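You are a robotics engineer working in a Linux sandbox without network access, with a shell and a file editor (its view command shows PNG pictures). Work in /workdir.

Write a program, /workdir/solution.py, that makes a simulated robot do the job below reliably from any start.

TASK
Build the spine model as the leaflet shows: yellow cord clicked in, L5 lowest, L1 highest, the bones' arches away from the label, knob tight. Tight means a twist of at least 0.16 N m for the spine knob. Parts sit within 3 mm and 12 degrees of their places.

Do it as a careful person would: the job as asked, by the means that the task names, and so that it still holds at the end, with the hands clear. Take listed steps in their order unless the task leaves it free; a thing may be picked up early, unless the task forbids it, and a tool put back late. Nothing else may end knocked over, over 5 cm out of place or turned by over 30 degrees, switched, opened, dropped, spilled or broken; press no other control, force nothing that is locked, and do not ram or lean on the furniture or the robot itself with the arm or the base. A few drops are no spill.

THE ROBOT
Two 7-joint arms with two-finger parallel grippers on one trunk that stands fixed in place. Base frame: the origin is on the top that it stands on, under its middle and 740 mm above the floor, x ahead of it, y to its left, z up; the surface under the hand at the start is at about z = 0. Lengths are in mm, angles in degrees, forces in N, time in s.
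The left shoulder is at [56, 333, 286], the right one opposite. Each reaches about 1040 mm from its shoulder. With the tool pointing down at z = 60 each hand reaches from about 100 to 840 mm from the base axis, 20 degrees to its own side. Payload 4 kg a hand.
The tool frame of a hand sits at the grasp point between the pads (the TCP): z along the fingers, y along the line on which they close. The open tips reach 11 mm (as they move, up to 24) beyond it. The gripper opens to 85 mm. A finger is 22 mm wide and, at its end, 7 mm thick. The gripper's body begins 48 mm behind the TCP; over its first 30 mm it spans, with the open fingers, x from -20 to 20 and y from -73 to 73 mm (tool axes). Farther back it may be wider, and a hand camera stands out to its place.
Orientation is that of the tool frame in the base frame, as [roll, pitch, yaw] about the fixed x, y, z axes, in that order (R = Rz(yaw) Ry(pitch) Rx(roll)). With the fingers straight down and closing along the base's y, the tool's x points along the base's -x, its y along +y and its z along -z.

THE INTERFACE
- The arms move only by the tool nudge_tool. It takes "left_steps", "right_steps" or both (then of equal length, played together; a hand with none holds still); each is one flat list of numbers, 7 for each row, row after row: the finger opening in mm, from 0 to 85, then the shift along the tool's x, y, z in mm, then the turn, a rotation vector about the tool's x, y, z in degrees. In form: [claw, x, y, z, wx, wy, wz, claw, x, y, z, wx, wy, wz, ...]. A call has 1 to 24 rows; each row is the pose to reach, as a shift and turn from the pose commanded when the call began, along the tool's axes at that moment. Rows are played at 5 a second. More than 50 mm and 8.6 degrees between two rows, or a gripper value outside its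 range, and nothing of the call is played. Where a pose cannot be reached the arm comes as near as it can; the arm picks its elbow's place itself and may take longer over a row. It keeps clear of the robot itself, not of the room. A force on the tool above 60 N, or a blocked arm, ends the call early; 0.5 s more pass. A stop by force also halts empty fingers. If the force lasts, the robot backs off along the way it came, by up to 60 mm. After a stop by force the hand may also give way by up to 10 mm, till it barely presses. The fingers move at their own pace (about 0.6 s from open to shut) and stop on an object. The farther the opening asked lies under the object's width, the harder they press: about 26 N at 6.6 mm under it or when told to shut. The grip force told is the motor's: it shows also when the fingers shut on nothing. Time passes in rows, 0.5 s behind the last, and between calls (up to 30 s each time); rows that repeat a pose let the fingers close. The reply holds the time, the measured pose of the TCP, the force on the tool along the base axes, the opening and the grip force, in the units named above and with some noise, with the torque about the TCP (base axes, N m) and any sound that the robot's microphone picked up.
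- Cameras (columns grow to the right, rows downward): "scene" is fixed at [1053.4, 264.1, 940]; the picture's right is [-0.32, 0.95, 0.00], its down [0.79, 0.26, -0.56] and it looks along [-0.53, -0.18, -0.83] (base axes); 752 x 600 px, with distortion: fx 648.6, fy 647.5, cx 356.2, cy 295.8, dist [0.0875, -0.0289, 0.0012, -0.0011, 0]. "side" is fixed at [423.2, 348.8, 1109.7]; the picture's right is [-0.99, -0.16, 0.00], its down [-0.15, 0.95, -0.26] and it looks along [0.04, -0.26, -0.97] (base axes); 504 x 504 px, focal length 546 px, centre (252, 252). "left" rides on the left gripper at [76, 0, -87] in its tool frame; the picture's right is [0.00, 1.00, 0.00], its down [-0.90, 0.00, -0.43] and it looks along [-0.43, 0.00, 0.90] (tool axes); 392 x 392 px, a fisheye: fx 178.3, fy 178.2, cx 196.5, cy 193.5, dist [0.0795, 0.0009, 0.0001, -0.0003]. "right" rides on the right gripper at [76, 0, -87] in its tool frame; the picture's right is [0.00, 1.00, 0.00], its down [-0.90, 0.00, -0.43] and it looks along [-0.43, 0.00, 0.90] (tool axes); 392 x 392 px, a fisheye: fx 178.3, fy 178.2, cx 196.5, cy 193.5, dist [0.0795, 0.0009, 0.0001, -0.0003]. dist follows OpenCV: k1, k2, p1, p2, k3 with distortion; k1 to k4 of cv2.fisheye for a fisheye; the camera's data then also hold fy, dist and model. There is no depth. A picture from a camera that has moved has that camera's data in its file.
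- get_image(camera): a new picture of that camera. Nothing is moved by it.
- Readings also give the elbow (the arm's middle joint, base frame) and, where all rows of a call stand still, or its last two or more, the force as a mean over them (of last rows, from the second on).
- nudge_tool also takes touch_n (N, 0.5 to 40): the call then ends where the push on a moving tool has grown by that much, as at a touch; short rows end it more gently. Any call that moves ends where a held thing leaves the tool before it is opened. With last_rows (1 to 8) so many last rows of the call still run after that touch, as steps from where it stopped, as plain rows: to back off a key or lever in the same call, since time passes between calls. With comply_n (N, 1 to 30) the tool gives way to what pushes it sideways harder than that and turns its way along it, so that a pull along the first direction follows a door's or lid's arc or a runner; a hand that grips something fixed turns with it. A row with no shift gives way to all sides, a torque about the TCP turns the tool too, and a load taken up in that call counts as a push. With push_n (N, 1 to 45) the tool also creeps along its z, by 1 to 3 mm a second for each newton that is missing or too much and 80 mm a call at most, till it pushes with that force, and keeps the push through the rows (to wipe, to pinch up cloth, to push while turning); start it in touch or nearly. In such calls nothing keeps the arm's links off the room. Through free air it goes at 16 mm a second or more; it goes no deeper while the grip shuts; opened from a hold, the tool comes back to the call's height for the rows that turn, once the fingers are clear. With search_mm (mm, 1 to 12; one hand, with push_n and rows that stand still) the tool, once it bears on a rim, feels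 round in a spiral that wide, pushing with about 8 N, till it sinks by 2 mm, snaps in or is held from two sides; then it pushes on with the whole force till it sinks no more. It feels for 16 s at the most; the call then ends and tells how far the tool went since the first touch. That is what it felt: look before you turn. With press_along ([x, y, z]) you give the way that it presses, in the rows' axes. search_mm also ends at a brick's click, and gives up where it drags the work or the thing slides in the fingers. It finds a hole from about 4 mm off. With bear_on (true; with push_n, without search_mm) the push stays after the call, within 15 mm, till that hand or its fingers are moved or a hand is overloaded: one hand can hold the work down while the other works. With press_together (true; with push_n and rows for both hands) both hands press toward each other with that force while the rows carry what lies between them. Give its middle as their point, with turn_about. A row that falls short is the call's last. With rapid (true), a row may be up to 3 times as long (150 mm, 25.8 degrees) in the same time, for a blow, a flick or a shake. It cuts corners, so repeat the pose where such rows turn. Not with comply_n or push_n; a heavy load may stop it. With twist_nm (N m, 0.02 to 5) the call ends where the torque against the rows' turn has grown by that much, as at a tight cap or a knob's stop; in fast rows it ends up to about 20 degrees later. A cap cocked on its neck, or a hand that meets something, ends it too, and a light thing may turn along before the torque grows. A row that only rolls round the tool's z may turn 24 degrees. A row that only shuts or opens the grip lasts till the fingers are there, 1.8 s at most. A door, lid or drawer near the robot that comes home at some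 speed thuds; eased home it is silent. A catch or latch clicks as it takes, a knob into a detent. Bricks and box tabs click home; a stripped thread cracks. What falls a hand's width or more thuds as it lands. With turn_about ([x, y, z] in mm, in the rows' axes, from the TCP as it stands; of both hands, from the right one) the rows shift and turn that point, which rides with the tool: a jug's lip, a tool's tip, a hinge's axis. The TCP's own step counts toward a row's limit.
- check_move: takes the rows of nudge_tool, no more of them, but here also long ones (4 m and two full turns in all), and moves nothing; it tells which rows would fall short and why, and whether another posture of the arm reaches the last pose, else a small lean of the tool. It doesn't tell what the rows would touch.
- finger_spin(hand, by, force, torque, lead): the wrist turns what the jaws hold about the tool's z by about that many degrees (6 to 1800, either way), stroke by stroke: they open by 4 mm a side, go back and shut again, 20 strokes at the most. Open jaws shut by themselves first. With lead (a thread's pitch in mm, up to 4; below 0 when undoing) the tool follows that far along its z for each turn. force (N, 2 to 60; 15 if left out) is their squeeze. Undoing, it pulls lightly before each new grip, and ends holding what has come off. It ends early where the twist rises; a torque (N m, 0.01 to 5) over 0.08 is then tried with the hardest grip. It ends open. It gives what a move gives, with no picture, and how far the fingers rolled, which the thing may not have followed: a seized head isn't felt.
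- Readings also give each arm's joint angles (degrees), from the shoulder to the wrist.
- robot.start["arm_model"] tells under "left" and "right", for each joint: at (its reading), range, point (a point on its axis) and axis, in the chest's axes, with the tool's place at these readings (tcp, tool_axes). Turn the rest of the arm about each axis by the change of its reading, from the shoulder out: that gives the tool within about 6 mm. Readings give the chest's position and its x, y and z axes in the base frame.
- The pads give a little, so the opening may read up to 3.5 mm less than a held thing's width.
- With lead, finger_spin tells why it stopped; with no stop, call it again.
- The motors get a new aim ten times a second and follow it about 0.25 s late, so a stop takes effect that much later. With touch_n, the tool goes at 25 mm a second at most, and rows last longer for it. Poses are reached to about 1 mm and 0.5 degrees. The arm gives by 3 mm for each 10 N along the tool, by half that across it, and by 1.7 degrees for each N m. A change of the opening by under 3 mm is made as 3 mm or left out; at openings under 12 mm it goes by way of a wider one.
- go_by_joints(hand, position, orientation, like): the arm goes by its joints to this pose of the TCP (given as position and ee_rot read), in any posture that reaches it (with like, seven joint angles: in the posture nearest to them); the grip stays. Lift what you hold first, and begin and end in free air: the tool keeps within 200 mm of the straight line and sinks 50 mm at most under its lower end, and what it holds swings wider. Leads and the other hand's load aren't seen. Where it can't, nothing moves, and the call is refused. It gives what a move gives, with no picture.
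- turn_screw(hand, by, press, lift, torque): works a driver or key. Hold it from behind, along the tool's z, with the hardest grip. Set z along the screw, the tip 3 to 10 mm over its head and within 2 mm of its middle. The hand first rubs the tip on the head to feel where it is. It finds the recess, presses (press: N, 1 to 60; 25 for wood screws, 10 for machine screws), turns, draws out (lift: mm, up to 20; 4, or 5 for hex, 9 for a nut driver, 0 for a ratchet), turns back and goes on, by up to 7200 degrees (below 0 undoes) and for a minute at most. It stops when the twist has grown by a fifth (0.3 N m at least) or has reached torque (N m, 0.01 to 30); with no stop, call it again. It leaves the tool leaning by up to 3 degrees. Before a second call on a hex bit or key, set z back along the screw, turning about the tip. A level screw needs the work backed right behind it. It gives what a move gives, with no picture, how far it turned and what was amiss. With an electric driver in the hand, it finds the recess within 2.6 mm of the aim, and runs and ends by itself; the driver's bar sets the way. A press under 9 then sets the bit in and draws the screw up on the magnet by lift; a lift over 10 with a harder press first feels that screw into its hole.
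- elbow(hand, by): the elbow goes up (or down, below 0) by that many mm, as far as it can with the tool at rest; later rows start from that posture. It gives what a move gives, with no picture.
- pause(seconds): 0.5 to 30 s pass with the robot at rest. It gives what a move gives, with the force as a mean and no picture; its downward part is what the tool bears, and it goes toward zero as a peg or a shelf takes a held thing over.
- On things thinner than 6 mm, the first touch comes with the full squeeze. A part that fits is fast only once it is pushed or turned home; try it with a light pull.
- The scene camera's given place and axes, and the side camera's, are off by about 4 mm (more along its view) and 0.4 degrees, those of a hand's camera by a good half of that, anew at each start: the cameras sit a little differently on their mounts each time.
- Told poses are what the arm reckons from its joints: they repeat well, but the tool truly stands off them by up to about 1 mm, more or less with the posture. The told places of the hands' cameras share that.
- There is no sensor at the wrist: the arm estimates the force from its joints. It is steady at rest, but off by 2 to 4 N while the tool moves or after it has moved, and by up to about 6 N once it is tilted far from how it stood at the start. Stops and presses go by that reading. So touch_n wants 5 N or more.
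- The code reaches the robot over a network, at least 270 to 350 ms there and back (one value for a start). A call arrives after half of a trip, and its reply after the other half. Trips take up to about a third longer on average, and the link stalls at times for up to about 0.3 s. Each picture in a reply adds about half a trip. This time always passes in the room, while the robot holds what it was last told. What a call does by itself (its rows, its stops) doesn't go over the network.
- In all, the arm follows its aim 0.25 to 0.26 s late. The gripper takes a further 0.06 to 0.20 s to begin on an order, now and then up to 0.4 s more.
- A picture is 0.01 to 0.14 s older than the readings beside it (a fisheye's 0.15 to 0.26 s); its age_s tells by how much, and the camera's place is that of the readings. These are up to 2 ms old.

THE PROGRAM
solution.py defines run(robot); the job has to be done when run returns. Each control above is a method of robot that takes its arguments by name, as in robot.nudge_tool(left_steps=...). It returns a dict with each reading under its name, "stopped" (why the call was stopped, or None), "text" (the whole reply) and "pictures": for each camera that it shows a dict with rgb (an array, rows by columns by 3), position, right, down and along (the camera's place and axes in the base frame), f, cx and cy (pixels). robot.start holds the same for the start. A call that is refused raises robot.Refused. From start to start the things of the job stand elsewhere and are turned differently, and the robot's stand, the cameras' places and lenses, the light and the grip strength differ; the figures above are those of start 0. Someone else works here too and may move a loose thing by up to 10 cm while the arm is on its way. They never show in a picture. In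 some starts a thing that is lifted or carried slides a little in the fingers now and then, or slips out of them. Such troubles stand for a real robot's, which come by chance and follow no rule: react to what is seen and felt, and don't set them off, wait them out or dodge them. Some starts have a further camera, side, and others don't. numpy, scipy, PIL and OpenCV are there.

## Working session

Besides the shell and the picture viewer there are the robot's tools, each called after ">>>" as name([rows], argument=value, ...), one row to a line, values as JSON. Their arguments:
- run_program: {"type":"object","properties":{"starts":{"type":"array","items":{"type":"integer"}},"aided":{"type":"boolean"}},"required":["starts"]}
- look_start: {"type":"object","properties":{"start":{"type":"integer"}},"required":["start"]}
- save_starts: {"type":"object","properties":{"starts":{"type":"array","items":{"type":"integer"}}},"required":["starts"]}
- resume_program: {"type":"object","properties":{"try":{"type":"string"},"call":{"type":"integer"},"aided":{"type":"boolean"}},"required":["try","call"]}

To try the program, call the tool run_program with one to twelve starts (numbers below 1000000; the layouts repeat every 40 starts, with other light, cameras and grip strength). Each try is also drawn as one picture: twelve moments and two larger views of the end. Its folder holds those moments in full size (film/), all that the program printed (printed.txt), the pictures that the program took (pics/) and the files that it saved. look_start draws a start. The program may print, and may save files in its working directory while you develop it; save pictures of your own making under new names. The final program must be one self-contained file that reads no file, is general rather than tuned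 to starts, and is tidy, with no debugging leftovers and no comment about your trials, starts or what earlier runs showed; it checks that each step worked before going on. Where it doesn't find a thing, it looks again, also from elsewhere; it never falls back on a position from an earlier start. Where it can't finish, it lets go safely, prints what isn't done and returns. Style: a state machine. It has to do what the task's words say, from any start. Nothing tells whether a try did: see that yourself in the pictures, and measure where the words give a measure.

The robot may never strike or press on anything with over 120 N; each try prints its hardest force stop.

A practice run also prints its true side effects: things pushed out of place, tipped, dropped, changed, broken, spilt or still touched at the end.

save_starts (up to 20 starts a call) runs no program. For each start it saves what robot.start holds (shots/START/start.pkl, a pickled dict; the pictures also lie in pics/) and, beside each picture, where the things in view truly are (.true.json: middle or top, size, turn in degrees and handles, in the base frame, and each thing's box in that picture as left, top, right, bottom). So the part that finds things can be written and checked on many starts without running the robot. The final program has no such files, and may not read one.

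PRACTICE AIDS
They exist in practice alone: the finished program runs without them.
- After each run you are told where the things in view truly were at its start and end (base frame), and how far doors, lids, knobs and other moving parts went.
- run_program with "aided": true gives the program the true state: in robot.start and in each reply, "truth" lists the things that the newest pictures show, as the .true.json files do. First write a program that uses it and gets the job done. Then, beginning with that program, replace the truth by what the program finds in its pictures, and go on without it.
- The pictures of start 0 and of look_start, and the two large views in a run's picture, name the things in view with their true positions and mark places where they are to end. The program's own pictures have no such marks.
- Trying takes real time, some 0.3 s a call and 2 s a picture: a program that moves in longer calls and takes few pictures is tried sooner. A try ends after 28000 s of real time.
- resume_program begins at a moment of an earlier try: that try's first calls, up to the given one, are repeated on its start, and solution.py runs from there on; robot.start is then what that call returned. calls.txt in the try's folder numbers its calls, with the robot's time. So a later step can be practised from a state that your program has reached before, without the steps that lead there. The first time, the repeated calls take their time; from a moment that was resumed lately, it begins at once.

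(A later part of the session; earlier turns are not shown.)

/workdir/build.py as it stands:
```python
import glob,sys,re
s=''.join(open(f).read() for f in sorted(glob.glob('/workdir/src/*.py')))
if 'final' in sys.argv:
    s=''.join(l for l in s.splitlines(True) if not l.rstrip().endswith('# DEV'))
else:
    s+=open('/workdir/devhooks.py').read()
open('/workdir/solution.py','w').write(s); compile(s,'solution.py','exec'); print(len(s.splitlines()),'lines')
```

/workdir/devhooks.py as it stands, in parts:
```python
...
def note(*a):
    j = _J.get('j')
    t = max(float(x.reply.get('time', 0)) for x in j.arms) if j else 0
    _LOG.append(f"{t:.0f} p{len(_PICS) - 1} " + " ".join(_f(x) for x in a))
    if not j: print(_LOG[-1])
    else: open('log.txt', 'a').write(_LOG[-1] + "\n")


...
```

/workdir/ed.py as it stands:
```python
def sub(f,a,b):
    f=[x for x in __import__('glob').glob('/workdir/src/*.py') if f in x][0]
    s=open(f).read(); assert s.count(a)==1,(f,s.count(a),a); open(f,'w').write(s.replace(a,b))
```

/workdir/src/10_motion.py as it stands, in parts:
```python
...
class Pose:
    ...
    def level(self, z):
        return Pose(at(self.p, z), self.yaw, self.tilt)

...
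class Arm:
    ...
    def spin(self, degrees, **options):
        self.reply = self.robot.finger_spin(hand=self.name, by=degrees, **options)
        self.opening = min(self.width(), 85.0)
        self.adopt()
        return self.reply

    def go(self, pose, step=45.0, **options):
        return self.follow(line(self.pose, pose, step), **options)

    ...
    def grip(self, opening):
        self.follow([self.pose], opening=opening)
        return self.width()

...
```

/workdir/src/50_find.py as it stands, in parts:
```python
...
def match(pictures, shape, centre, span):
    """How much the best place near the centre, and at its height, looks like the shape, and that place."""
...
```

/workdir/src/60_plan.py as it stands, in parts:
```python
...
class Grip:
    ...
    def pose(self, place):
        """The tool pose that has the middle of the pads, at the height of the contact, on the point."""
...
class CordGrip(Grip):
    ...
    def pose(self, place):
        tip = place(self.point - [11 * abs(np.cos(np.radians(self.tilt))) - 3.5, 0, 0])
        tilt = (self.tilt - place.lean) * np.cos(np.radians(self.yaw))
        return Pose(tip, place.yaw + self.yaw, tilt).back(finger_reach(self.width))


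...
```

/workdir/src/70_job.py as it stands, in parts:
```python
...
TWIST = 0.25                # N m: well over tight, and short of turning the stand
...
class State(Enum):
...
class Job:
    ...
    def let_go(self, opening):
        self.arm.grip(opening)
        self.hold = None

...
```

View /workdir/v/m.png

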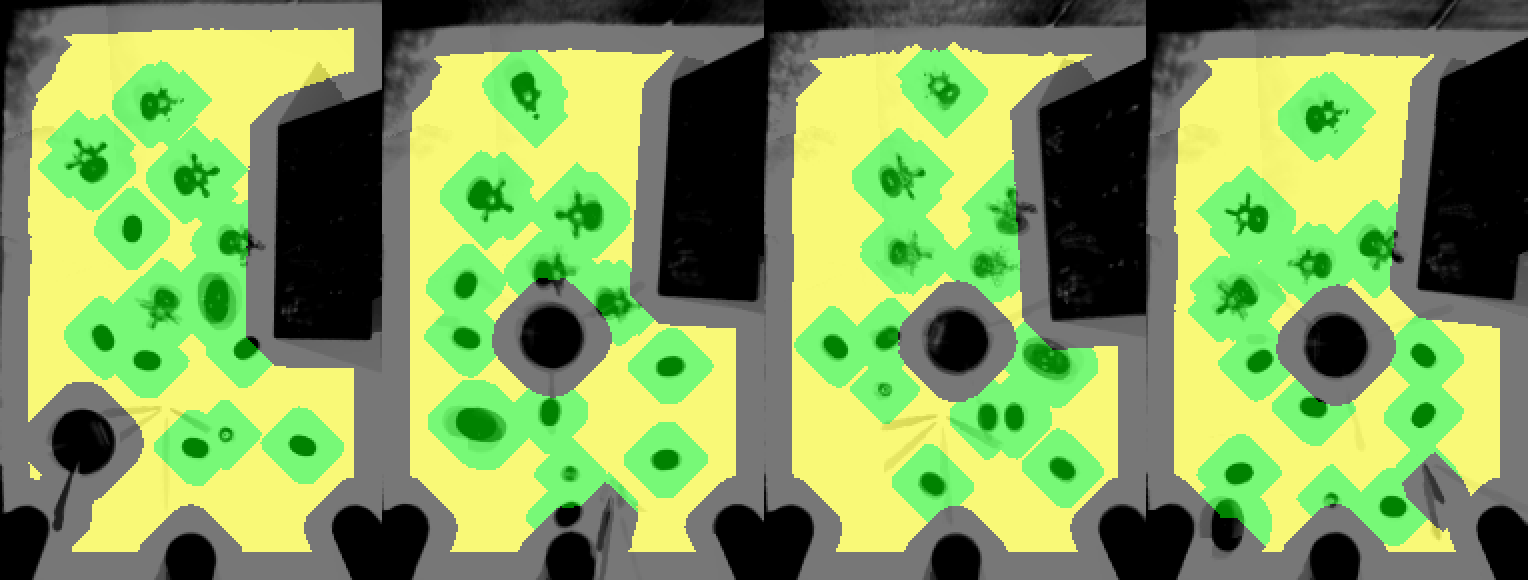

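>>> run_program(starts=[89,105,106,107,108,109,110,111,112,113,114,115])

```text
start 89: the program ran to its end; ended at 1192 s after 452 calls; force stops 0; side effects: none; picture: runs/032_start89/film.png
truly, at the start (base frame, mm): spine stand middle [239.0, 213.0, 121.0], turned 22.0 degrees; sacrum middle [515.0, -51.0, 18.0], turned 3.0 degrees; spinal disc middle [398.0, 87.0, 5.0], turned 81.0 degrees; vertebra middle [796.0, 201.0, 15.0], turned -59.0 degrees; spinal disc middle [443.0, 175.0, 5.0], turned -153.0 degrees; vertebra middle [761.0, -11.0, 15.0], turned -162.0 degrees; spinal disc middle [228.0, -223.0, 5.0], turned 70.0 degrees; vertebra middle [499.0, 60.0, 15.0], turned 63.0 degrees; spinal disc middle [661.0, 116.0, 5.0], turned -4.0 degrees; vertebra middle [629.0, -99.0, 15.0], turned 172.0 degrees; spinal disc middle [422.0, -111.0, 5.0], turned 124.0 degrees; vertebra middle [903.0, 57.0, 15.0], turned -169.0 degrees; spinal disc middle [225.0, -9.0, 5.0], turned -103.0 degrees; yellow nerve cord middle [305.0, 49.0, 96.0], turned -72.0 degrees; spine knob middle [252.0, -71.0, 8.0], turned 13.0 degrees; leaflet middle [651.0, -267.0, 133.0], turned 179.0 degrees
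truly, at the end (base frame, mm): spine stand middle [239.0, 213.0, 121.0], turned 20.0 degrees; sacrum middle [235.0, 223.0, 38.0], turned 20.0 degrees; spinal disc middle [239.0, 213.0, 61.0], turned 21.0 degrees; vertebra middle [231.0, 237.0, 80.0], turned 18.0 degrees; spinal disc middle [239.0, 213.0, 93.0], turned -166.0 degrees; vertebra middle [232.0, 237.0, 113.0], turned 17.0 degrees; spinal disc middle [239.0, 213.0, 192.0], turned 22.0 degrees; vertebra middle [229.0, 237.0, 146.0], turned 22.0 degrees; spinal disc middle [239.0, 213.0, 225.0], turned 20.0 degrees; vertebra middle [230.0, 237.0, 179.0], turned 21.0 degrees; spinal disc middle [239.0, 213.0, 159.0], turned 22.0 degrees; vertebra middle [230.0, 237.0, 212.0], turned 20.0 degrees; spinal disc middle [239.0, 213.0, 126.0], turned -163.0 degrees; yellow nerve cord middle [229.0, 239.0, 134.0], turned -141.0 degrees; spine knob middle [239.0, 213.0, 238.0], turned -96.0 degrees; muscle stimulator middle [295.0, -790.0, 37.0], turned 0.0 degrees
The disc seems to have been moved.
The spine model is built.

start 105: the program ran to its end; ended at 1176 s after 453 calls; force stops 0; side effects: none; picture: runs/032_start105/film.png
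truly, at the start (base frame, mm): spine stand middle [469.0, 44.0, 121.0], turned -176.0 degrees; sacrum middle [418.0, -125.0, 18.0], turned 142.0 degrees; spinal disc middle [482.0, 206.0, 5.0], turned -178.0 degrees; vertebra middle [788.0, 193.0, 15.0], turned 11.0 degrees; spinal disc middle [251.0, -148.0, 5.0], turned -91.0 degrees; vertebra middle [794.0, -30.0, 15.0], turned 102.0 degrees; spinal disc middle [372.0, 277.0, 5.0], turned -98.0 degrees; vertebra middle [651.0, 99.0, 15.0], turned -75.0 degrees; spinal disc middle [347.0, -27.0, 5.0], turned 18.0 degrees; vertebra middle [666.0, -56.0, 15.0], turned -63.0 degrees; spinal disc middle [402.0, 176.0, 5.0], turned 110.0 degrees; vertebra middle [953.0, 66.0, 15.0], turned -60.0 degrees; spinal disc middle [250.0, 50.0, 5.0], turned 173.0 degrees; yellow nerve cord middle [259.0, -51.0, 96.0], turned -101.0 degrees; spine knob middle [221.0, 152.0, 8.0], turned -29.0 degrees; cord block middle [259.0, -51.0, 16.0], turned 169.0 degrees
truly, at the end (base frame, mm): spine stand middle [469.0, 45.0, 121.0], turned -176.0 degrees; sacrum middle [471.0, 34.0, 38.0], turned -174.0 degrees; spinal disc middle [469.0, 45.0, 93.0], turned 1.0 degrees; vertebra middle [470.0, 20.0, 80.0], turned -179.0 degrees; spinal disc middle [469.0, 44.0, 225.0], turned 4.0 degrees; vertebra middle [470.0, 20.0, 113.0], turned -179.0 degrees; spinal disc middle [469.0, 45.0, 192.0], turned 8.0 degrees; vertebra middle [471.0, 19.0, 146.0], turned -177.0 degrees; spinal disc middle [469.0, 45.0, 126.0], turned -171.0 degrees; vertebra middle [471.0, 19.0, 179.0], turned -176.0 degrees; spinal disc middle [469.0, 45.0, 61.0], turned -177.0 degrees; vertebra middle [471.0, 18.0, 212.0], turned -176.0 degrees; spinal disc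 middle [469.0, 44.0, 159.0], turned 3.0 degrees; yellow nerve cord middle [472.0, 17.0, 134.0], turned -6.0 degrees; spine knob middle [469.0, 45.0, 238.0], turned 117.0 degrees; muscle stimulator middle [295.0, -790.0, 37.0], turned 0.0 degrees
Setback in carry: the disc has slipped from the fingers.
Setback in carry: the disc has slipped from the fingers.
The spine model is built.

start 106: the program ran to its end; ended at 1150 s after 437 calls; force stops 0; side effects: none; picture: runs/032_start106/film.png
truly, at the start (base frame, mm): spine stand middle [532.0, 163.0, 121.0], turned -148.0 degrees; sacrum middle [354.0, -178.0, 18.0], turned -16.0 degrees; spinal disc middle [192.0, 222.0, 5.0], turned 121.0 degrees; vertebra middle [808.0, -75.0, 15.0], turned 93.0 degrees; spinal disc middle [285.0, 63.0, 5.0], turned -175.0 degrees; vertebra middle [680.0, -76.0, 15.0], turned -169.0 degrees; spinal disc middle [138.0, -198.0, 5.0], turned 19.0 degrees; vertebra middle [716.0, 109.0, 15.0], turned -59.0 degrees; spinal disc middle [508.0, 29.0, 5.0], turned 12.0 degrees; vertebra middle [555.0, -80.0, 15.0], turned 24.0 degrees; spinal disc middle [398.0, 149.0, 5.0], turned -5.0 degrees; vertebra middle [943.0, 39.0, 15.0], turned -152.0 degrees; spinal disc middle [147.0, 41.0, 5.0], turned 116.0 degrees; yellow nerve cord middle [164.0, -41.0, 96.0], turned -73.0 degrees; spine knob middle [170.0, 127.0, 8.0], turned 125.0 degrees; leaflet middle [697.0, -287.0, 133.0], turned -174.0 degrees
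truly, at the end (base frame, mm): spine stand middle [533.0, 163.0, 121.0], turned -149.0 degrees; sacrum middle [539.0, 154.0, 38.0], turned -149.0 degrees; spinal disc middle [532.0, 163.0, 225.0], turned -149.0 degrees; vertebra middle [546.0, 142.0, 80.0], turned -147.0 degrees; spinal disc middle [533.0, 163.0, 126.0], turned 30.0 degrees; vertebra middle [546.0, 142.0, 113.0], turned -147.0 degrees; spinal disc middle [533.0, 163.0, 192.0], turned -149.0 degrees; vertebra middle [545.0, 141.0, 146.0], turned -149.0 degrees; spinal disc middle [533.0, 163.0, 61.0], turned -147.0 degrees; vertebra middle [546.0, 141.0, 179.0], turned -149.0 degrees; spinal disc middle [533.0, 163.0, 93.0], turned -151.0 degrees; vertebra middle [546.0, 140.0, 212.0], turned -150.0 degrees; spinal disc middle [532.0, 163.0, 159.0], turned -149.0 degrees; yellow nerve cord middle [547.0, 139.0, 134.0], turned 49.0 degrees; spine knob middle [533.0, 163.0, 238.0], turned -63.0 degrees; muscle stimulator middle [245.0, -790.0, 37.0], turned 0.0 degrees
Setback in approach: the disc is not where it was.
Setback in pick: the L4 has slipped from the fingers.
The spine model is built.

start 107: the program ran to its end; ended at 1176 s after 479 calls; force stops 0; side effects: none; picture: runs/032_start107/film.png
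truly, at the start (base frame, mm): spine stand middle [474.0, -65.0, 121.0], turned 3.0 degrees; sacrum middle [325.0, -48.0, 18.0], turned 75.0 degrees; spinal disc middle [576.0, 246.0, 5.0], turned 87.0 degrees; vertebra middle [785.0, 182.0, 15.0], turned -9.0 degrees; spinal disc middle [379.0, 125.0, 5.0], turned -138.0 degrees; vertebra middle [798.0, -75.0, 15.0], turned 12.0 degrees; spinal disc middle [196.0, 247.0, 5.0], turned -73.0 degrees; vertebra middle [633.0, 75.0, 15.0], turned -16.0 degrees; spinal disc middle [530.0, 131.0, 5.0], turned -48.0 degrees; vertebra middle [621.0, -80.0, 15.0], turned 160.0 degrees; spinal disc middle [276.0, 101.0, 5.0], turned 75.0 degrees; vertebra middle [935.0, 11.0, 15.0], turned -179.0 degrees; spinal disc middle [160.0, 148.0, 5.0], turned 46.0 degrees; yellow nerve cord middle [190.0, 26.0, 96.0], turned -120.0 degrees; spine knob middle [207.0, -205.0, 8.0], turned -151.0 degrees; cord block middle [190.0, 26.0, 16.0], turned 150.0 degrees
truly, at the end (base frame, mm): spine stand middle [474.0, -65.0, 121.0], turned 3.0 degrees; sacrum middle [474.0, -54.0, 38.0], turned 3.0 degrees; spinal disc middle [474.0, -65.0, 159.0], turned 3.0 degrees; vertebra middle [472.0, -41.0, 80.0], turned 5.0 degrees; spinal disc middle [474.0, -65.0, 126.0], turned 180.0 degrees; vertebra middle [472.0, -40.0, 113.0], turned 4.0 degrees; spinal disc middle [474.0, -65.0, 225.0], turned -177.0 degrees; vertebra middle [472.0, -40.0, 146.0], turned 5.0 degrees; spinal disc middle [474.0, -65.0, 61.0], turned 179.0 degrees; vertebra middle [473.0, -39.0, 179.0], turned 3.0 degrees; spinal disc middle [474.0, -65.0, 93.0], turned 5.0 degrees; vertebra middle [472.0, -39.0, 212.0], turned 4.0 degrees; spinal disc middle [474.0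, -65.0, 192.0], turned 4.0 degrees; yellow nerve cord middle [473.0, -37.0, 134.0], turned 154.0 degrees; spine knob middle [474.0, -65.0, 238.0], turned -12.0 degrees; muscle stimulator middle [295.0, -790.0, 37.0], turned 0.0 degrees
Setback in pick: the grip on the disc is 0.0 mm wide.
Setback in pick: the L4 has slipped from the fingers.
Setback in pick: the L4 has slipped from the fingers.
The spine model is built.

start 108: the program ran to its end; ended at 1264 s after 478 calls; force stops 0; side effects: none; picture: runs/032_start108/film.png
truly, at the start (base frame, mm): spine stand middle [436.0, 33.0, 121.0], turned -173.0 degrees; sacrum middle [98.0, -2.0, 18.0], turned -77.0 degrees; spinal disc middle [215.0, -57.0, 5.0], turned 84.0 degrees; vertebra middle [621.0, 54.0, 15.0], turned -96.0 degrees; spinal disc middle [402.0, -197.0, 5.0], turned 68.0 degrees; vertebra middle [727.0, -89.0, 15.0], turned -68.0 degrees; spinal disc middle [205.0, 37.0, 5.0], turned -171.0 degrees; vertebra middle [440.0, 204.0, 15.0], turned -68.0 degrees; spinal disc middle [299.0, 158.0, 5.0], turned 37.0 degrees; vertebra middle [596.0, -84.0, 15.0], turned 46.0 degrees; spinal disc middle [175.0, 220.0, 5.0], turned 113.0 degrees; vertebra middle [872.0, 155.0, 15.0], turned 128.0 degrees; spinal disc middle [286.0, -168.0, 5.0], turned 147.0 degrees; yellow nerve cord middle [301.0, -63.0, 96.0], turned -88.0 degrees; spine knob middle [280.0, 45.0, 8.0], turned -168.0 degrees; leaflet middle [699.0, -287.0, 133.0], turned -180.0 degrees
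truly, at the end (base frame, mm): spine stand middle [436.0, 33.0, 121.0], turned -174.0 degrees; sacrum middle [437.0, 22.0, 38.0], turned -175.0 degrees; spinal disc middle [435.0, 33.0, 159.0], turned -177.0 degrees; vertebra middle [438.0, 9.0, 80.0], turned -174.0 degrees; spinal disc middle [435.0, 33.0, 126.0], turned 7.0 degrees; vertebra middle [437.0, 8.0, 113.0], turned -176.0 degrees; spinal disc middle [435.0, 34.0, 93.0], turned 4.0 degrees; vertebra middle [437.0, 8.0, 146.0], turned -177.0 degrees; spinal disc middle [435.0, 33.0, 61.0], turned -174.0 degrees; vertebra middle [437.0, 8.0, 179.0], turned -176.0 degrees; spinal disc middle [435.0, 34.0, 225.0], turned -176.0 degrees; vertebra middle [437.0, 8.0, 212.0], turned -176.0 degrees; spinal disc middle [435.0, 34.0, 192.0], turned -175.0 degrees; yellow nerve cord middle [438.0, 5.0, 134.0], turned 11.0 degrees; spine knob middle [436.0, 33.0, 238.0], turned 57.0 degrees; muscle stimulator middle [245.0, -790.0, 37.0], turned 0.0 degrees
Setback in approach: the sacrum is not where it was.
Setback in carry: the sacrum has slipped from the fingers.
Setback in carry: the L2 has slipped from the fingers.
The spine model is built.

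start 109: the program ran to its end; ended at 1180 s after 474 calls; force stops 0; side effects: none; picture: runs/032_start109/film.png
truly, at the start (base frame, mm): spine stand middle [508.0, 27.0, 121.0], turned 178.0 degrees; sacrum middle [379.0, -144.0, 18.0], turned 84.0 degrees; spinal disc middle [450.0, 152.0, 5.0], turned 116.0 degrees; vertebra middle [770.0, 77.0, 15.0], turned 137.0 degrees; spinal disc middle [270.0, 240.0, 5.0], turned 82.0 degrees; vertebra middle [482.0, 253.0, 15.0], turned -16.0 degrees; spinal disc middle [339.0, 91.0, 5.0], turned 99.0 degrees; vertebra middle [732.0, -107.0, 15.0], turned 171.0 degrees; spinal disc middle [629.0, 154.0, 5.0], turned -19.0 degrees; vertebra middle [540.0, -107.0, 15.0], turned -98.0 degrees; spinal disc middle [315.0, -1.0, 5.0], turned 157.0 degrees; vertebra middle [896.0, -88.0, 15.0], turned 171.0 degrees; spinal disc middle [167.0, -134.0, 5.0], turned -117.0 degrees; yellow nerve cord middle [189.0, 12.0, 96.0], turned -116.0 degrees; spine knob middle [290.0, -59.0, 8.0], turned 11.0 degrees; leaflet middle [722.0, -282.0, 133.0], turned 177.0 degrees
truly, at the end (base frame, mm): spine stand middle [508.0, 27.0, 121.0], turned 178.0 degrees; sacrum middle [508.0, 16.0, 38.0], turned 178.0 degrees; spinal disc middle [508.0, 27.0, 61.0], turned 178.0 degrees; vertebra middle [505.0, 2.0, 80.0], turned 173.0 degrees; spinal disc middle [508.0, 27.0, 192.0], turned 178.0 degrees; vertebra middle [507.0, 2.0, 113.0], turned 177.0 degrees; spinal disc middle [508.0, 27.0, 126.0], turned 180.0 degrees; vertebra middle [510.0, 1.0, 146.0], turned -177.0 degrees; spinal disc middle [508.0, 27.0, 93.0], turned -7.0 degrees; vertebra middle [507.0, 1.0, 179.0], turned 178.0 degrees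; spinal disc middle [508.0, 27.0, 159.0], turned 178.0 degrees; vertebra middle [508.0, 1.0, 212.0], turned 178.0 degrees; spinal disc middle [508.0, 27.0, 225.0], turned 0.0 degrees; yellow nerve cord middle [507.0, -1.0, 134.0], turned -27.0 degrees; spine knob middle [508.0, 27.0, 238.0], turned 158.0 degrees; muscle stimulator middle [295.0, -790.0, 37.0], turned 0.0 degrees
Setback in pick: the L5 has slipped from the fingers.
Setback in approach: the disc is not where it was.
Setback in carry: the disc has slipped from the fingers.
The spine model is built.

start 110: the program ran to its end; ended at 1362 s after 523 calls; force stops 0; side effects: spine disc1 on the floor; picture: runs/032_start110/film.png
truly, at the start (base frame, mm): spine stand middle [467.0, 32.0, 121.0], turned 179.0 degrees; sacrum middle [384.0, -184.0, 18.0], turned -150.0 degrees; spinal disc middle [350.0, 23.0, 5.0], turned 140.0 degrees; vertebra middle [664.0, 214.0, 15.0], turned -29.0 degrees; spinal disc middle [486.0, -122.0, 5.0], turned -166.0 degrees; vertebra middle [768.0, -79.0, 15.0], turned -16.0 degrees; spinal disc middle [141.0, -54.0, 5.0], turned -61.0 degrees; vertebra middle [497.0, 196.0, 15.0], turned 113.0 degrees; spinal disc middle [197.0, 139.0, 5.0], turned -134.0 degrees; vertebra middle [630.0, -30.0, 15.0], turned 151.0 degrees; spinal disc middle [348.0, 229.0, 5.0], turned 59.0 degrees; vertebra middle [798.0, 44.0, 15.0], turned -84.0 degrees; spinal disc middle [315.0, 121.0, 5.0], turned -14.0 degrees; yellow nerve cord middle [243.0, -81.0, 96.0], turned -73.0 degrees; spine knob middle [255.0, 64.0, 8.0], turned 172.0 degrees; cord block middle [243.0, -81.0, 16.0], turned -163.0 degrees
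truly, at the end (base frame, mm): spine stand middle [467.0, 32.0, 121.0], turned 179.0 degrees; sacrum middle [467.0, 21.0, 38.0], turned 179.0 degrees; spinal disc middle [1271.0, -169.0, -735.0], turned 44.0 degrees; vertebra middle [467.0, 7.0, 80.0], turned 179.0 degrees; spinal disc middle [467.0, 32.0, 93.0], turned -1.0 degrees; vertebra middle [467.0, 7.0, 113.0], turned 179.0 degrees; spinal disc middle [467.0, 32.0, 192.0], turned 0.0 degrees; vertebra middle [466.0, 6.0, 146.0], turned 178.0 degrees; spinal disc middle [467.0, 32.0, 159.0], turned -2.0 degrees; vertebra middle [468.0, 7.0, 179.0], turned -179.0 degrees; spinal disc middle [467.0, 32.0, 126.0], turned 177.0 degrees; vertebra middle [467.0, 6.0, 212.0], turned -180.0 degrees; spinal disc middle [468.0, 32.0, 61.0], turned -1.0 degrees; yellow nerve cord middle [467.0, 4.0, 134.0], turned 16.0 degrees; spine knob middle [255.0, 64.0, 8.0], turned 172.0 degrees; muscle stimulator middle [245.0, -790.0, 37.0], turned 0.0 degrees
Setback in carry: the disc has slipped from the fingers.
Setback in choose: the disc is not to be seen.
Setback in choose: the disc is not to be seen.
Setback in choose: the disc is not to be seen.
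Setback in choose: the disc is not to be seen.
Setback in choose: the disc is not to be seen.
Setback in choose: the disc is not to be seen.
Setback in choose: the disc is not to be seen.
Setback in choose: the disc is not to be seen.
Setback in choose: the disc is not to be seen.
Not done: disc, knob.

start 111: the program ran to its end; ended at 1075 s after 428 calls; force stops 0; side effects: none; picture: runs/032_start111/film.png
truly, at the start (base frame, mm): spine stand middle [437.0, 191.0, 121.0], turned 99.0 degrees; sacrum middle [293.0, -145.0, 18.0], turned -159.0 degrees; spinal disc middle [610.0, 192.0, 5.0], turned 169.0 degrees; vertebra middle [716.0, -31.0, 15.0], turned -91.0 degrees; spinal disc middle [281.0, 196.0, 5.0], turned 168.0 degrees; vertebra middle [889.0, 126.0, 15.0], turned -79.0 degrees; spinal disc middle [230.0, 61.0, 5.0], turned 3.0 degrees; vertebra middle [505.0, 33.0, 15.0], turned 32.0 degrees; spinal disc middle [388.0, -114.0, 5.0], turned -73.0 degrees; vertebra middle [570.0, -92.0, 15.0], turned -88.0 degrees; spinal disc middle [370.0, 68.0, 5.0], turned -27.0 degrees; vertebra middle [837.0, -74.0, 15.0], turned -14.0 degrees; spinal disc middle [156.0, 107.0, 5.0], turned 148.0 degrees; yellow nerve cord middle [162.0, -94.0, 96.0], turned -113.0 degrees; spine knob middle [104.0, 43.0, 8.0], turned -82.0 degrees; leaflet middle [730.0, -285.0, 133.0], turned 176.0 degrees
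truly, at the end (base frame, mm): spine stand middle [437.0, 191.0, 121.0], turned 99.0 degrees; sacrum middle [427.0, 189.0, 38.0], turned 99.0 degrees; spinal disc middle [437.0, 191.0, 126.0], turned 99.0 degrees; vertebra middle [413.0, 187.0, 80.0], turned 99.0 degrees; spinal disc middle [437.0, 191.0, 93.0], turned 94.0 degrees; vertebra middle [412.0, 187.0, 113.0], turned 100.0 degrees; spinal disc middle [437.0, 191.0, 159.0], turned 97.0 degrees; vertebra middle [412.0, 187.0, 146.0], turned 99.0 degrees; spinal disc middle [437.0, 191.0, 225.0], turned -81.0 degrees; vertebra middle [411.0, 188.0, 179.0], turned 98.0 degrees; spinal disc middle [437.0, 191.0, 61.0], turned 103.0 degrees; vertebra middle [411.0, 187.0, 212.0], turned 99.0 degrees; spinal disc middle [437.0, 191.0, 192.0], turned 99.0 degrees; yellow nerve cord middle [410.0, 187.0, 134.0], turned -104.0 degrees; spine knob middle [437.0, 191.0, 238.0], turned -139.0 degrees; muscle stimulator middle [245.0, -790.0, 37.0], turned 0.0 degrees
Setback in tighten: the knob does not get tight.
The spine model is built.

start 112: the program ran to its end; ended at 949 s after 362 calls; force stops 0; side effects: none; picture: runs/032_start112/film.png
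truly, at the start (base frame, mm): spine stand middle [452.0, 39.0, 121.0], turned 168.0 degrees; sacrum middle [442.0, -121.0, 18.0], turned 36.0 degrees; spinal disc middle [342.0, 173.0, 5.0], turned -69.0 degrees; vertebra middle [609.0, 230.0, 15.0], turned -115.0 degrees; spinal disc middle [430.0, 196.0, 5.0], turned -88.0 degrees; vertebra middle [810.0, -85.0, 15.0], turned -149.0 degrees; spinal disc middle [208.0, 148.0, 5.0], turned 43.0 degrees; vertebra middle [634.0, 70.0, 15.0], turned 14.0 degrees; spinal disc middle [291.0, -39.0, 5.0], turned -150.0 degrees; vertebra middle [765.0, 261.0, 15.0], turned -38.0 degrees; spinal disc middle [173.0, -150.0, 5.0], turned -24.0 degrees; vertebra middle [618.0, -67.0, 15.0], turned -161.0 degrees; spinal disc middle [281.0, 63.0, 5.0], turned -128.0 degrees; yellow nerve cord middle [302.0, -129.0, 96.0], turned -72.0 degrees; spine knob middle [160.0, -63.0, 8.0], turned -88.0 degrees; lead chart middle [540.0, -559.0, 89.0], turned 0.0 degrees
truly, at the end (base frame, mm): spine stand middle [452.0, 39.0, 121.0], turned 168.0 degrees; sacrum middle [450.0, 28.0, 38.0], turned 167.0 degrees; spinal disc middle [452.0, 39.0, 126.0], turned -12.0 degrees; vertebra middle [447.0, 15.0, 80.0], turned 167.0 degrees; spinal disc middle [452.0, 39.0, 61.0], turned -16.0 degrees; vertebra middle [446.0, 15.0, 113.0], turned 168.0 degrees; spinal disc middle [452.0, 39.0, 192.0], turned 168.0 degrees; vertebra middle [446.0, 14.0, 146.0], turned 167.0 degrees; spinal disc middle [452.0, 39.0, 159.0], turned -13.0 degrees; vertebra middle [447.0, 14.0, 179.0], turned 168.0 degrees; spinal disc middle [452.0, 39.0, 225.0], turned 167.0 degrees; vertebra middle [447.0, 14.0, 212.0], turned 168.0 degrees; spinal disc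 middle [452.0, 38.0, 93.0], turned -12.0 degrees; yellow nerve cord middle [446.0, 11.0, 134.0], turned 7.0 degrees; spine knob middle [452.0, 39.0, 238.0], turned 55.0 degrees; muscle stimulator middle [295.0, -790.0, 37.0], turned 0.0 degrees
The spine model is built.

start 113: the program ran to its end; ended at 934 s after 358 calls; force stops 0; side effects: none; picture: runs/032_start113/film.png
truly, at the start (base frame, mm): spine stand middle [447.0, 27.0, 121.0], turned -178.0 degrees; sacrum middle [427.0, -117.0, 18.0], turned -40.0 degrees; spinal disc middle [568.0, 207.0, 5.0], turned -27.0 degrees; vertebra middle [698.0, 86.0, 15.0], turned -87.0 degrees; spinal disc middle [412.0, 157.0, 5.0], turned -21.0 degrees; vertebra middle [705.0, -70.0, 15.0], turned -15.0 degrees; spinal disc middle [331.0, 96.0, 5.0], turned 34.0 degrees; vertebra middle [586.0, 67.0, 15.0], turned 173.0 degrees; spinal disc middle [324.0, -73.0, 5.0], turned -159.0 degrees; vertebra middle [594.0, -95.0, 15.0], turned 178.0 degrees; spinal disc middle [169.0, -110.0, 5.0], turned -3.0 degrees; vertebra middle [860.0, 36.0, 15.0], turned -97.0 degrees; spinal disc middle [255.0, 112.0, 5.0], turned -27.0 degrees; yellow nerve cord middle [122.0, -9.0, 96.0], turned -125.0 degrees; spine knob middle [213.0, 21.0, 8.0], turned 14.0 degrees; leaflet middle [714.0, -281.0, 133.0], turned 173.0 degrees
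truly, at the end (base frame, mm): spine stand middle [447.0, 27.0, 121.0], turned -178.0 degrees; sacrum middle [447.0, 16.0, 38.0], turned 180.0 degrees; spinal disc middle [447.0, 27.0, 225.0], turned 4.0 degrees; vertebra middle [451.0, 2.0, 80.0], turned -172.0 degrees; spinal disc middle [447.0, 27.0, 61.0], turned 0.0 degrees; vertebra middle [449.0, 2.0, 113.0], turned -177.0 degrees; spinal disc middle [447.0, 28.0, 93.0], turned -177.0 degrees; vertebra middle [448.0, 2.0, 146.0], turned -179.0 degrees; spinal disc middle [447.0, 27.0, 126.0], turned 5.0 degrees; vertebra middle [449.0, 2.0, 179.0], turned -178.0 degrees; spinal disc middle [448.0, 27.0, 192.0], turned 2.0 degrees; vertebra middle [449.0, 1.0, 212.0], turned -177.0 degrees; spinal disc middle [447.0, 27.0, 159.0], turned 1.0 degrees; yellow nerve cord middle [447.0, -1.0, 134.0], turned -93.0 degrees; spine knob middle [447.0, 27.0, 238.0], turned 153.0 degrees; muscle stimulator middle [245.0, -790.0, 37.0], turned 0.0 degrees
The spine model is built.

start 114: the program ran to its end; ended at 1372 s after 526 calls; force stops 0; side effects: none; picture: runs/032_start114/film.png
truly, at the start (base frame, mm): spine stand middle [445.0, 35.0, 121.0], turned 77.0 degrees; sacrum middle [364.0, -186.0, 18.0], turned 109.0 degrees; spinal disc middle [225.0, 2.0, 5.0], turned -40.0 degrees; vertebra middle [715.0, 269.0, 15.0], turned 18.0 degrees; spinal disc middle [253.0, 267.0, 5.0], turned -5.0 degrees; vertebra middle [620.0, 89.0, 15.0], turned -27.0 degrees; spinal disc middle [378.0, -86.0, 5.0], turned -122.0 degrees; vertebra middle [340.0, 172.0, 15.0], turned 4.0 degrees; spinal disc middle [273.0, -125.0, 5.0], turned 162.0 degrees; vertebra middle [484.0, 227.0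, 15.0], turned -134.0 degrees; spinal disc middle [298.0, 68.0, 5.0], turned -94.0 degrees; vertebra middle [760.0, 55.0, 15.0], turned -22.0 degrees; spinal disc middle [217.0, 179.0, 5.0], turned 39.0 degrees; yellow nerve cord middle [143.0, -32.0, 96.0], turned -86.0 degrees; spine knob middle [126.0, 141.0, 8.0], turned 138.0 degrees; leaflet middle [644.0, -280.0, 133.0], turned 180.0 degrees
truly, at the end (base frame, mm): spine stand middle [445.0, 35.0, 121.0], turned 77.0 degrees; sacrum middle [435.0, 37.0, 38.0], turned 78.0 degrees; spinal disc middle [446.0, 35.0, 126.0], turned 78.0 degrees; vertebra middle [421.0, 39.0, 80.0], turned 81.0 degrees; spinal disc middle [445.0, 35.0, 225.0], turned -104.0 degrees; vertebra middle [421.0, 41.0, 113.0], turned 78.0 degrees; spinal disc middle [445.0, 35.0, 61.0], turned -102.0 degrees; vertebra middle [421.0, 41.0, 146.0], turned 77.0 degrees; spinal disc middle [445.0, 35.0, 159.0], turned 76.0 degrees; vertebra middle [421.0, 41.0, 179.0], turned 76.0 degrees; spinal disc middle [445.0, 35.0, 93.0], turned 75.0 degrees; vertebra middle [420.0, 42.0, 212.0], turned 76.0 degrees; spinal disc middle [445.0, 35.0, 192.0], turned 78.0 degrees; yellow nerve cord middle [418.0, 41.0, 134.0], turned -97.0 degrees; spine knob middle [445.0, 35.0, 238.0], turned 0.0 degrees; muscle stimulator middle [245.0, -790.0, 37.0], turned 0.0 degrees
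Setback in pick: the L5 has slipped from the fingers.
Setback in carry: the disc has slipped from the fingers.
Setback in carry: the L3 has slipped from the fingers.
Setback in carry: the disc has slipped from the fingers.
Setback in thread: the disc has slipped from the fingers.
Setback in check: the disc is not in its place.
The spine model is built.

start 115: the program ran to its end; ended at 1034 s after 396 calls; force stops 0; side effects: none; picture: runs/032_start115/film.png
truly, at the start (base frame, mm): spine stand middle [416.0, 23.0, 121.0], turned -176.0 degrees; sacrum middle [261.0, 57.0, 18.0], turned -139.0 degrees; spinal disc middle [335.0, -104.0, 5.0], turned 54.0 degrees; vertebra middle [623.0, 87.0, 15.0], turned -1.0 degrees; spinal disc middle [85.0, 56.0, 5.0], turned 111.0 degrees; vertebra middle [691.0, -55.0, 15.0], turned 176.0 degrees; spinal disc middle [185.0, -182.0, 5.0], turned -85.0 degrees; vertebra middle [436.0, 166.0, 15.0], turned -14.0 degrees; spinal disc middle [495.0, -109.0, 5.0], turned -150.0 degrees; vertebra middle [553.0, -20.0, 15.0], turned -180.0 degrees; spinal disc middle [339.0, 165.0, 5.0], turned -61.0 degrees; vertebra middle [832.0, 39.0, 15.0], turned -35.0 degrees; spinal disc middle [168.0, 62.0, 5.0], turned 175.0 degrees; yellow nerve cord middle [302.0, -192.0, 96.0], turned -103.0 degrees; spine knob middle [197.0, 282.0, 8.0], turned -116.0 degrees; leaflet middle [692.0, -279.0, 133.0], turned -174.0 degrees
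truly, at the end (base frame, mm): spine stand middle [416.0, 23.0, 121.0], turned -176.0 degrees; sacrum middle [417.0, 13.0, 38.0], turned -175.0 degrees; spinal disc middle [415.0, 23.0, 126.0], turned 4.0 degrees; vertebra middle [417.0, -1.0, 80.0], turned -177.0 degrees; spinal disc middle [416.0, 24.0, 225.0], turned -176.0 degrees; vertebra middle [417.0, -1.0, 113.0], turned -176.0 degrees; spinal disc middle [416.0, 24.0, 192.0], turned 6.0 degrees; vertebra middle [417.0, -2.0, 146.0], turned -178.0 degrees; spinal disc middle [416.0, 23.0, 61.0], turned 3.0 degrees; vertebra middle [417.0, -2.0, 179.0], turned -177.0 degrees; spinal disc middle [416.0, 23.0, 93.0], turned 3.0 degrees; vertebra middle [418.0, -2.0, 212.0], turned -176.0 degrees; spinal disc middle [415.0, 23.0, 159.0], turned 4.0 degrees; yellow nerve cord middle [419.0, -4.0, 134.0], turned -8.0 degrees; spine knob middle [416.0, 23.0, 238.0], turned 68.0 degrees; muscle stimulator middle [245.0, -790.0, 37.0], turned 0.0 degrees
Setback in approach: the L3 is not where it was.
The spine model is built.
```

```bash
cd /workdir; cp solution.py good_032.py; grep -E "SETBACK|SLIP|BUG|search|MOVED|UNTWIST" runs/032_start*/log.txt | cut -c10-200 | grep -v "not to be seen\|has slipped"; echo; grep -B8 -A6 "SLIP" runs/032_start110/log.txt | cut -c1-330; echo; sed -n '/plan knob/,$p' runs/032_start111/log.txt | cut -c1-260
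```

```text
start105/log.txt:300 p32 SLIP disc [460.6 186.6 45.2] 0.00
start105/log.txt:573 p60 SLIP disc [431.2 161.2 45.5] 37.5
start106/log.txt:198 p22 SETBACK approach the disc is not where it was 
start106/log.txt:446 p48 SLIP L4 [463.3 10.5 45.0] 23.7
start107/log.txt:286 p33 SETBACK pick the grip on the disc is 0.0 mm wide 
start107/log.txt:414 p49 SLIP L4 [701.6 159.2 44.9] 0.70
start107/log.txt:480 p59 SLIP L4 [701.4 154.5 45.5] 21.6
start108/log.txt:135 p14 SETBACK approach the sacrum is not where it was 
start108/log.txt:231 p23 SLIP sacrum [222.0 59.2 45.0] 0.00
start108/log.txt:739 p77 SLIP L2 [590.5 -80.7 44.0] 6.50
start108/log.txt:1044 p109 search [-0.54 -0.34 235.8] [1.30 0.90 1.80]
start109/log.txt:233 p26 SLIP L5 [786.9 95.9 44.4] 0.00
start109/log.txt:634 p70 SETBACK approach the disc is not where it was 
start109/log.txt:816 p92 SLIP disc [508.1 28.9 256.3] 10.5
start110/log.txt:204 p23 SLIP disc [467.8 31.4 255.5] 14.5
start111/log.txt:848 p91 search [-1.60 0.47 235.4] [-1.10 0.90 0.00]
start111/log.txt:1034 p91 SETBACK tighten the knob does not get tight 
start113/log.txt:734 p78 search [0.86 -1.29 235.6] [0.90 -1.70 0.20]
start114/log.txt:309 p34 SLIP L5 [721.8 244.8 44.7] 43.2
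start114/log.txt:498 p56 SLIP disc [316.2 13.7 44.9] 0.00
start114/log.txt:619 p70 SLIP L3 [326.9 80.5 44.3] 27.1
start114/log.txt:743 p84 SLIP disc [263.1 72.6 44.3] 0.00
start114/log.txt:921 p103 SLIP disc [444.8 33.0 250.6] 29.9
start114/log.txt:933 p106 SETBACK check the disc is not in its place 
start115/log.txt:427 p50 SETBACK approach the L3 is not where it was 
start89/log.txt:688 p67 MOVED disc [228.5 -223.7 0.00]

184 p21 plan disc left  [0.00 0.00 5.00] 90.0 0.00 [348.4 23.3 22.4] 276.6 [467.0 31.9 277.4] 306.1 4 15 [43.3 32.1 5.40 63.0 -2.80 85.3 51.5]
193 p22   drift left [-0.62 0.76 0.02]
193 p23 near disc [0.90 -0.30 0.00] 0.43 1.00
198 p23 grip disc 48.7 [0.38 -0.33 0.22]
204 p23   short left [467.0 31.9 277.4] 306.1 0.00 [467.8 31.3 278.1] [61.8 32.5 45.1 75.3 -22.3 81.4 -108.0] [174.9 131.0 638.1] 0, 0.0, 1.0]]
heard: thud
stopped in row 15 (left hand): the held thing left the tool; the commanded pose is now the measured one
204 p23   reply carry [467.8 31.3 278.1] 14.5 (heard: thud stopped in row 15 (left hand): the held thing left the tool; the commanded pose is now the measured one)
204 p23 SLIP disc [467.8 31.4 255.5] 14.5
204 p23 SETBACK carry the disc has slipped from the fingers 
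205 p23   reply recover [467.8 31.3 277.9] 24.8 (heard: thud)
242 p31 stand [466.6 32.2 0.00] 0.72 [466.6 32.1 0.00] 179.8 1.00
242 p31 stand [466.6 32.2 0.00] 0.72 [466.6 32.1 0.00] 179.8 1.00
338 p36 survey 13 [466.6 32.1 0.00] 179.8 leaflet 0.91 [716.0 -200.0 0.00] 178.0 ((disc [484.7 -121.9]) (disc [139.6 -54.3]) (disc [313.5 121.8]) (disc [346.6 228.9]) (knob [254.4 64.0]) (disc [195.5 138.5]) (L3 [497.2 197.0]) (L1 [793.8 42.9]) (L4 [766.5 -79.9]) (L2 [629.6 -27.3]) (L5 [661.7 212.1]))
338 p36 plan disc left  [0.00 0.00 5.00] 90.0 0.00 [313.5 121.8 22.4] 295.9 [466.6 32.1 277.4] 306.1 5 12 [27.4 28.9 -13.2 68.0 6.40 63.8 0.20]

809 p87 plan knob left  [0.00 0.00 9.00] 220.0 0.00 [103.0 42.2 27.7] 301.1 [437.5 191.7 282.7] 180.0 4 21 [33.7 20.2 24.3 83.4 -8.30 78.5 -17.8]
818 p88   drift left [-0.91 1.73 0.83]
818 p89 near knob [0.83 0.68 0.00] 0.00 0.98
824 p89 grip knob 30.0 [0.36 -0.26 -0.37]
830 p90 stand [438.2 191.4 0.00] 0.56 [438.0 191.3 0.00] 98.7 1.00
830 p90 held knob 0.80 [-0.32 0.61 0.00] [-0.00 0.00 -2.52]
832 p90   drift left [0.69 -1.64 -0.70]
835 p90 stud knob [-1.55 -4.23] [-3.90 2.18 241.3] [-2.20 0.70 -0.80]
836 p91 stand [438.1 191.4 0.00] 0.56 [437.8 191.4 0.00] 98.8 1.00
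836 p91 held knob 0.80 [0.52 -0.08 0.00] [-0.00 0.00 -0.87]
841 p91 stud knob [0.00 0.00] [-0.01 -0.32 241.7] [-0.80 1.40 0.60]
848 p91   reply put_on_knob [436.0 192.5 262.0] 30.0 (stopped in row 3 (left hand): it sank and bears again, or is held from two sides; the commanded pose is now the measured one)
848 p91 search [-1.60 0.47 235.4] [-1.10 0.90 0.00]
917 p91 spin 940.0  [436.8 191.9 264.6] [0.05 -0.02 -0.04]
978 p91 spin 720.0  [437.0 191.9 265.1] [-0.11 -0.21 -0.11]
1034 p91 spin 476.0 the grip shut on nothing [435.4 193.8 268.6] [-0.17 -0.02 0.02]
1034 p91 SETBACK tighten the knob does not get tight 
1037 p92 seated knob 1.00 
1053 p92 spin 2.00 the twist at the wrist rose to the torque asked for [437.1 191.9 263.9] [-0.29 -0.21 0.01]
1065 p92 spin 2.00 the twist at the wrist rose to the torque asked for [437.5 192.1 263.9] [-0.01 -0.14 -0.05]
1068 p93 seated knob 1.00 
1075 p93 real 1470.9
```

View /workdir/runs/032_start110/film.png

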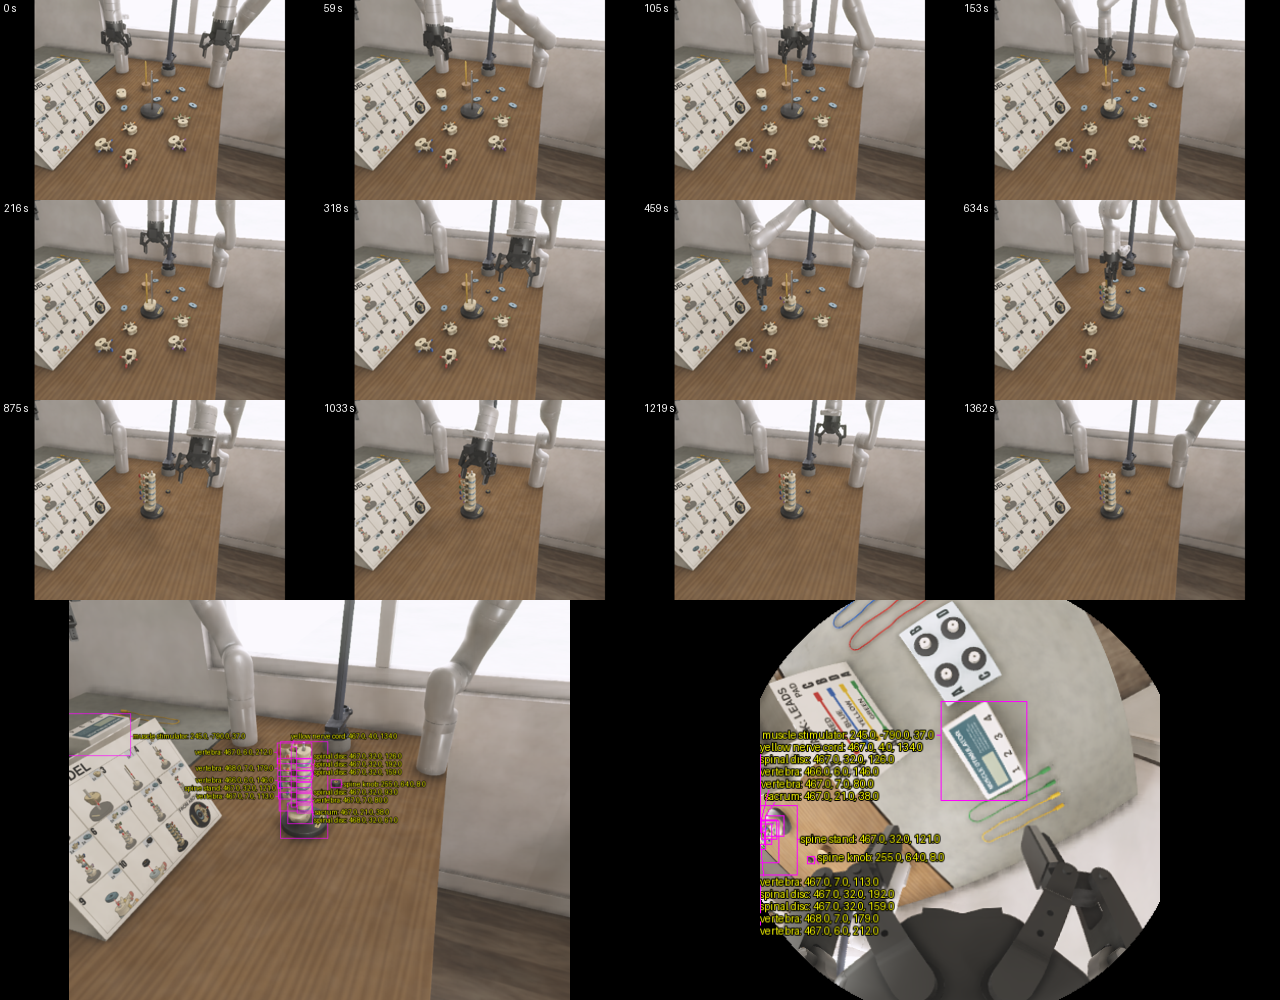

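```bash
cd /workdir; for d in runs/029_* runs/031_* runs/032_*; do echo -n "$(basename $d): "; grep " spin " $d/log.txt | python -c "
import sys,re
o=[]
for l in sys.stdin:
    m=re.match(r'\d+ p\d+ spin (\S+) (.*?)\[(\S+) (\S+) (\S+)\]',l)
    o.append(f'{float(m[1]):.0f}:{m[5]}'+('T' if 'twist' in m[2] else 'N' if 'nothing' in m[2] else ''))
print(' '.join(o))"; done; grep -A3 "^42[0-9] \|^41[0-9] " runs/032_start111/calls.txt | head -0
```

```text
029_start83: 870:262.1 890:259.8 399:259.3T 2:259.0T
029_start84: 880:262.5 760:261.4 502:261.0T 2:261.1T
029_start85: 890:260.5 890:257.9 373:256.6T 1:256.6T
029_start86: 880:262.1 940:260.2 322:258.8T 2:258.7T
029_start87: 880:261.1 930:258.3 322:257.3T 2:257.2T
029_start88: 930:261.7 720:259.4 502:258.8T 0:258.6T
029_start89: 910:260.8 880:258.0 361:257.0T 2:256.9T
029_start90: 870:259.1 780:258.1 502:257.1T 2:257.1T
029_start91: 870:260.8 910:260.1 371:259.2T 2:259.2T
029_start92: 880:258.5 780:257.1 476:256.0T 2:255.7T
029_start93: 890:256.2 900:253.8 320:253.5T 2:253.6T
029_start94: 920:261.7 730:259.4 492:257.4T 2:257.4T
031_start100: 900:262.0 890:259.3 322:258.5T 2:258.5T
031_start101: 920:261.9 720:260.2 502:258.8T 2:258.8T
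031_start102: 880:260.2 940:257.0 322:256.8T 2:256.6T
031_start103: 910:260.9 900:257.1 322:256.3T 2:256.3T
031_start104: 890:260.9 900:258.0 322:256.9T 1:257.0T
031_start83: 920:262.1 720:260.9 502:260.3T 2:259.9T
031_start89: 910:261.3 880:258.4 361:257.6T 2:257.9T
031_start95: 880:261.3 940:259.6 331:258.5T 2:258.5T
031_start96: 880:261.3 760:258.6 502:256.6T 2:256.3T
031_start97: 880:260.6 760:258.2 502:256.7T 2:255.9T
031_start98: 930:260.8 720:258.8 502:257.8T 1:257.7T
031_start99: 930:261.4 720:259.6 501:257.6T 2:257.6T
032_start105: 870:260.2 770:259.2 502:257.7T 2:257.5T
032_start106: 920:260.7 900:258.9 321:258.1T 2:258.2T
032_start107: 890:260.7 910:258.7 322:257.8T 2:258.0T
032_start108: 910:260.8 566:259.2 662:255.4T 1:255.0T
032_start109: 910:260.6 900:258.3 322:257.0T 2:256.8T
032_start110: 
032_start111: 940:264.6 720:265.1 476:268.6N 2:263.9T 2:263.9T
032_start112: 930:262.0 720:260.6 492:258.9T 2:258.7T
032_start113: 880:262.0 940:259.2 322:258.5T 1:258.6T
032_start114: 910:261.7 900:261.3 322:261.3T 2:261.2T
032_start115: 920:261.4 720:259.0 501:257.1T 2:257.0T
032_start89: 910:261.0 880:259.1 361:258.1T 2:258.0T
```

```bash
cd /workdir; python - <<'E'
from ed import sub
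sub('job', '''        for _ in range(8):
            stop = arm.spin(40 if rises else 1800, lead=1, torque=TWIST, force=15)["stopped"] or ""
''', '''        for _ in range(8):
            if arm.pose.p[2] > pose.p[2] - self.screwed + 2:
                note('relevel', arm.pose.p[2], pose.p[2] - self.screwed)  # DEV
                arm.go(arm.pose.level(pose.p[2] - self.screwed), step=2, touch_n=8)
            stop = arm.spin(40 if rises else 1800, lead=PITCH, torque=TWIST, force=15)["stopped"] or ""
            self.screwed = min(self.screwed + PITCH * abs(arm.reply.get("fingers rolled", 0)) / 360, KNOB_TRAVEL)
''')
sub('job', '''                self.let_go(self.plan.grip.opening)
                return State.TIGHTEN
''', '''                self.let_go(self.plan.grip.opening)
                self.screwed = 0.0
                return State.TIGHTEN
''')
sub('job', '''        self.setbacks = self.choices = 0
''', '''        self.setbacks = self.choices = 0
        self.screwed = 0.0
''')
sub('measures', '''begins to take
''', '''begins to take
KNOB_TRAVEL, PITCH = 6.0, 1.0
''')
E
python build.py; sed -n '/def tighten/,/def check/p' src/70_job.py
```

```text
1898 lines
    def tighten(self):
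        """Spins the knob down the stud until the twist is reached twice running."""
        arm, grip, rises = self.arm, self.plan.grip, 0
        facing = arm.pose.yaw - grip.yaw - self.layout.stand.yaw
        pose = arm.wound(grip.pose(self.layout.on_stand(KNOB_START, turned=facing)))
        if np.linalg.norm(pose.p - arm.pose.p) > 15:
            arm.travel(pose.back(20), opening=grip.opening)
        arm.go(pose, step=4, touch_n=8)
        for _ in range(8):
            if arm.pose.p[2] > pose.p[2] - self.screwed + 2:
                note('relevel', arm.pose.p[2], pose.p[2] - self.screwed)  # DEV
                arm.go(arm.pose.level(pose.p[2] - self.screwed), step=2, touch_n=8)
            stop = arm.spin(40 if rises else 1800, lead=PITCH, torque=TWIST, force=15)["stopped"] or ""
            self.screwed = min(self.screwed + PITCH * abs(arm.reply.get("fingers rolled", 0)) / 360, KNOB_TRAVEL)
            note('spin', arm.reply.get('fingers rolled'), stop, arm.measured()[0], arm.read('ft_torque'))  # DEV
            if "nothing" in stop:
                break
            rises = rises + 1 if "twist" in stop else 0
            if rises == 2:
                self.tight = True
                return State.CHECK
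        raise Setback("the knob does not get tight")

    def check(self):
```

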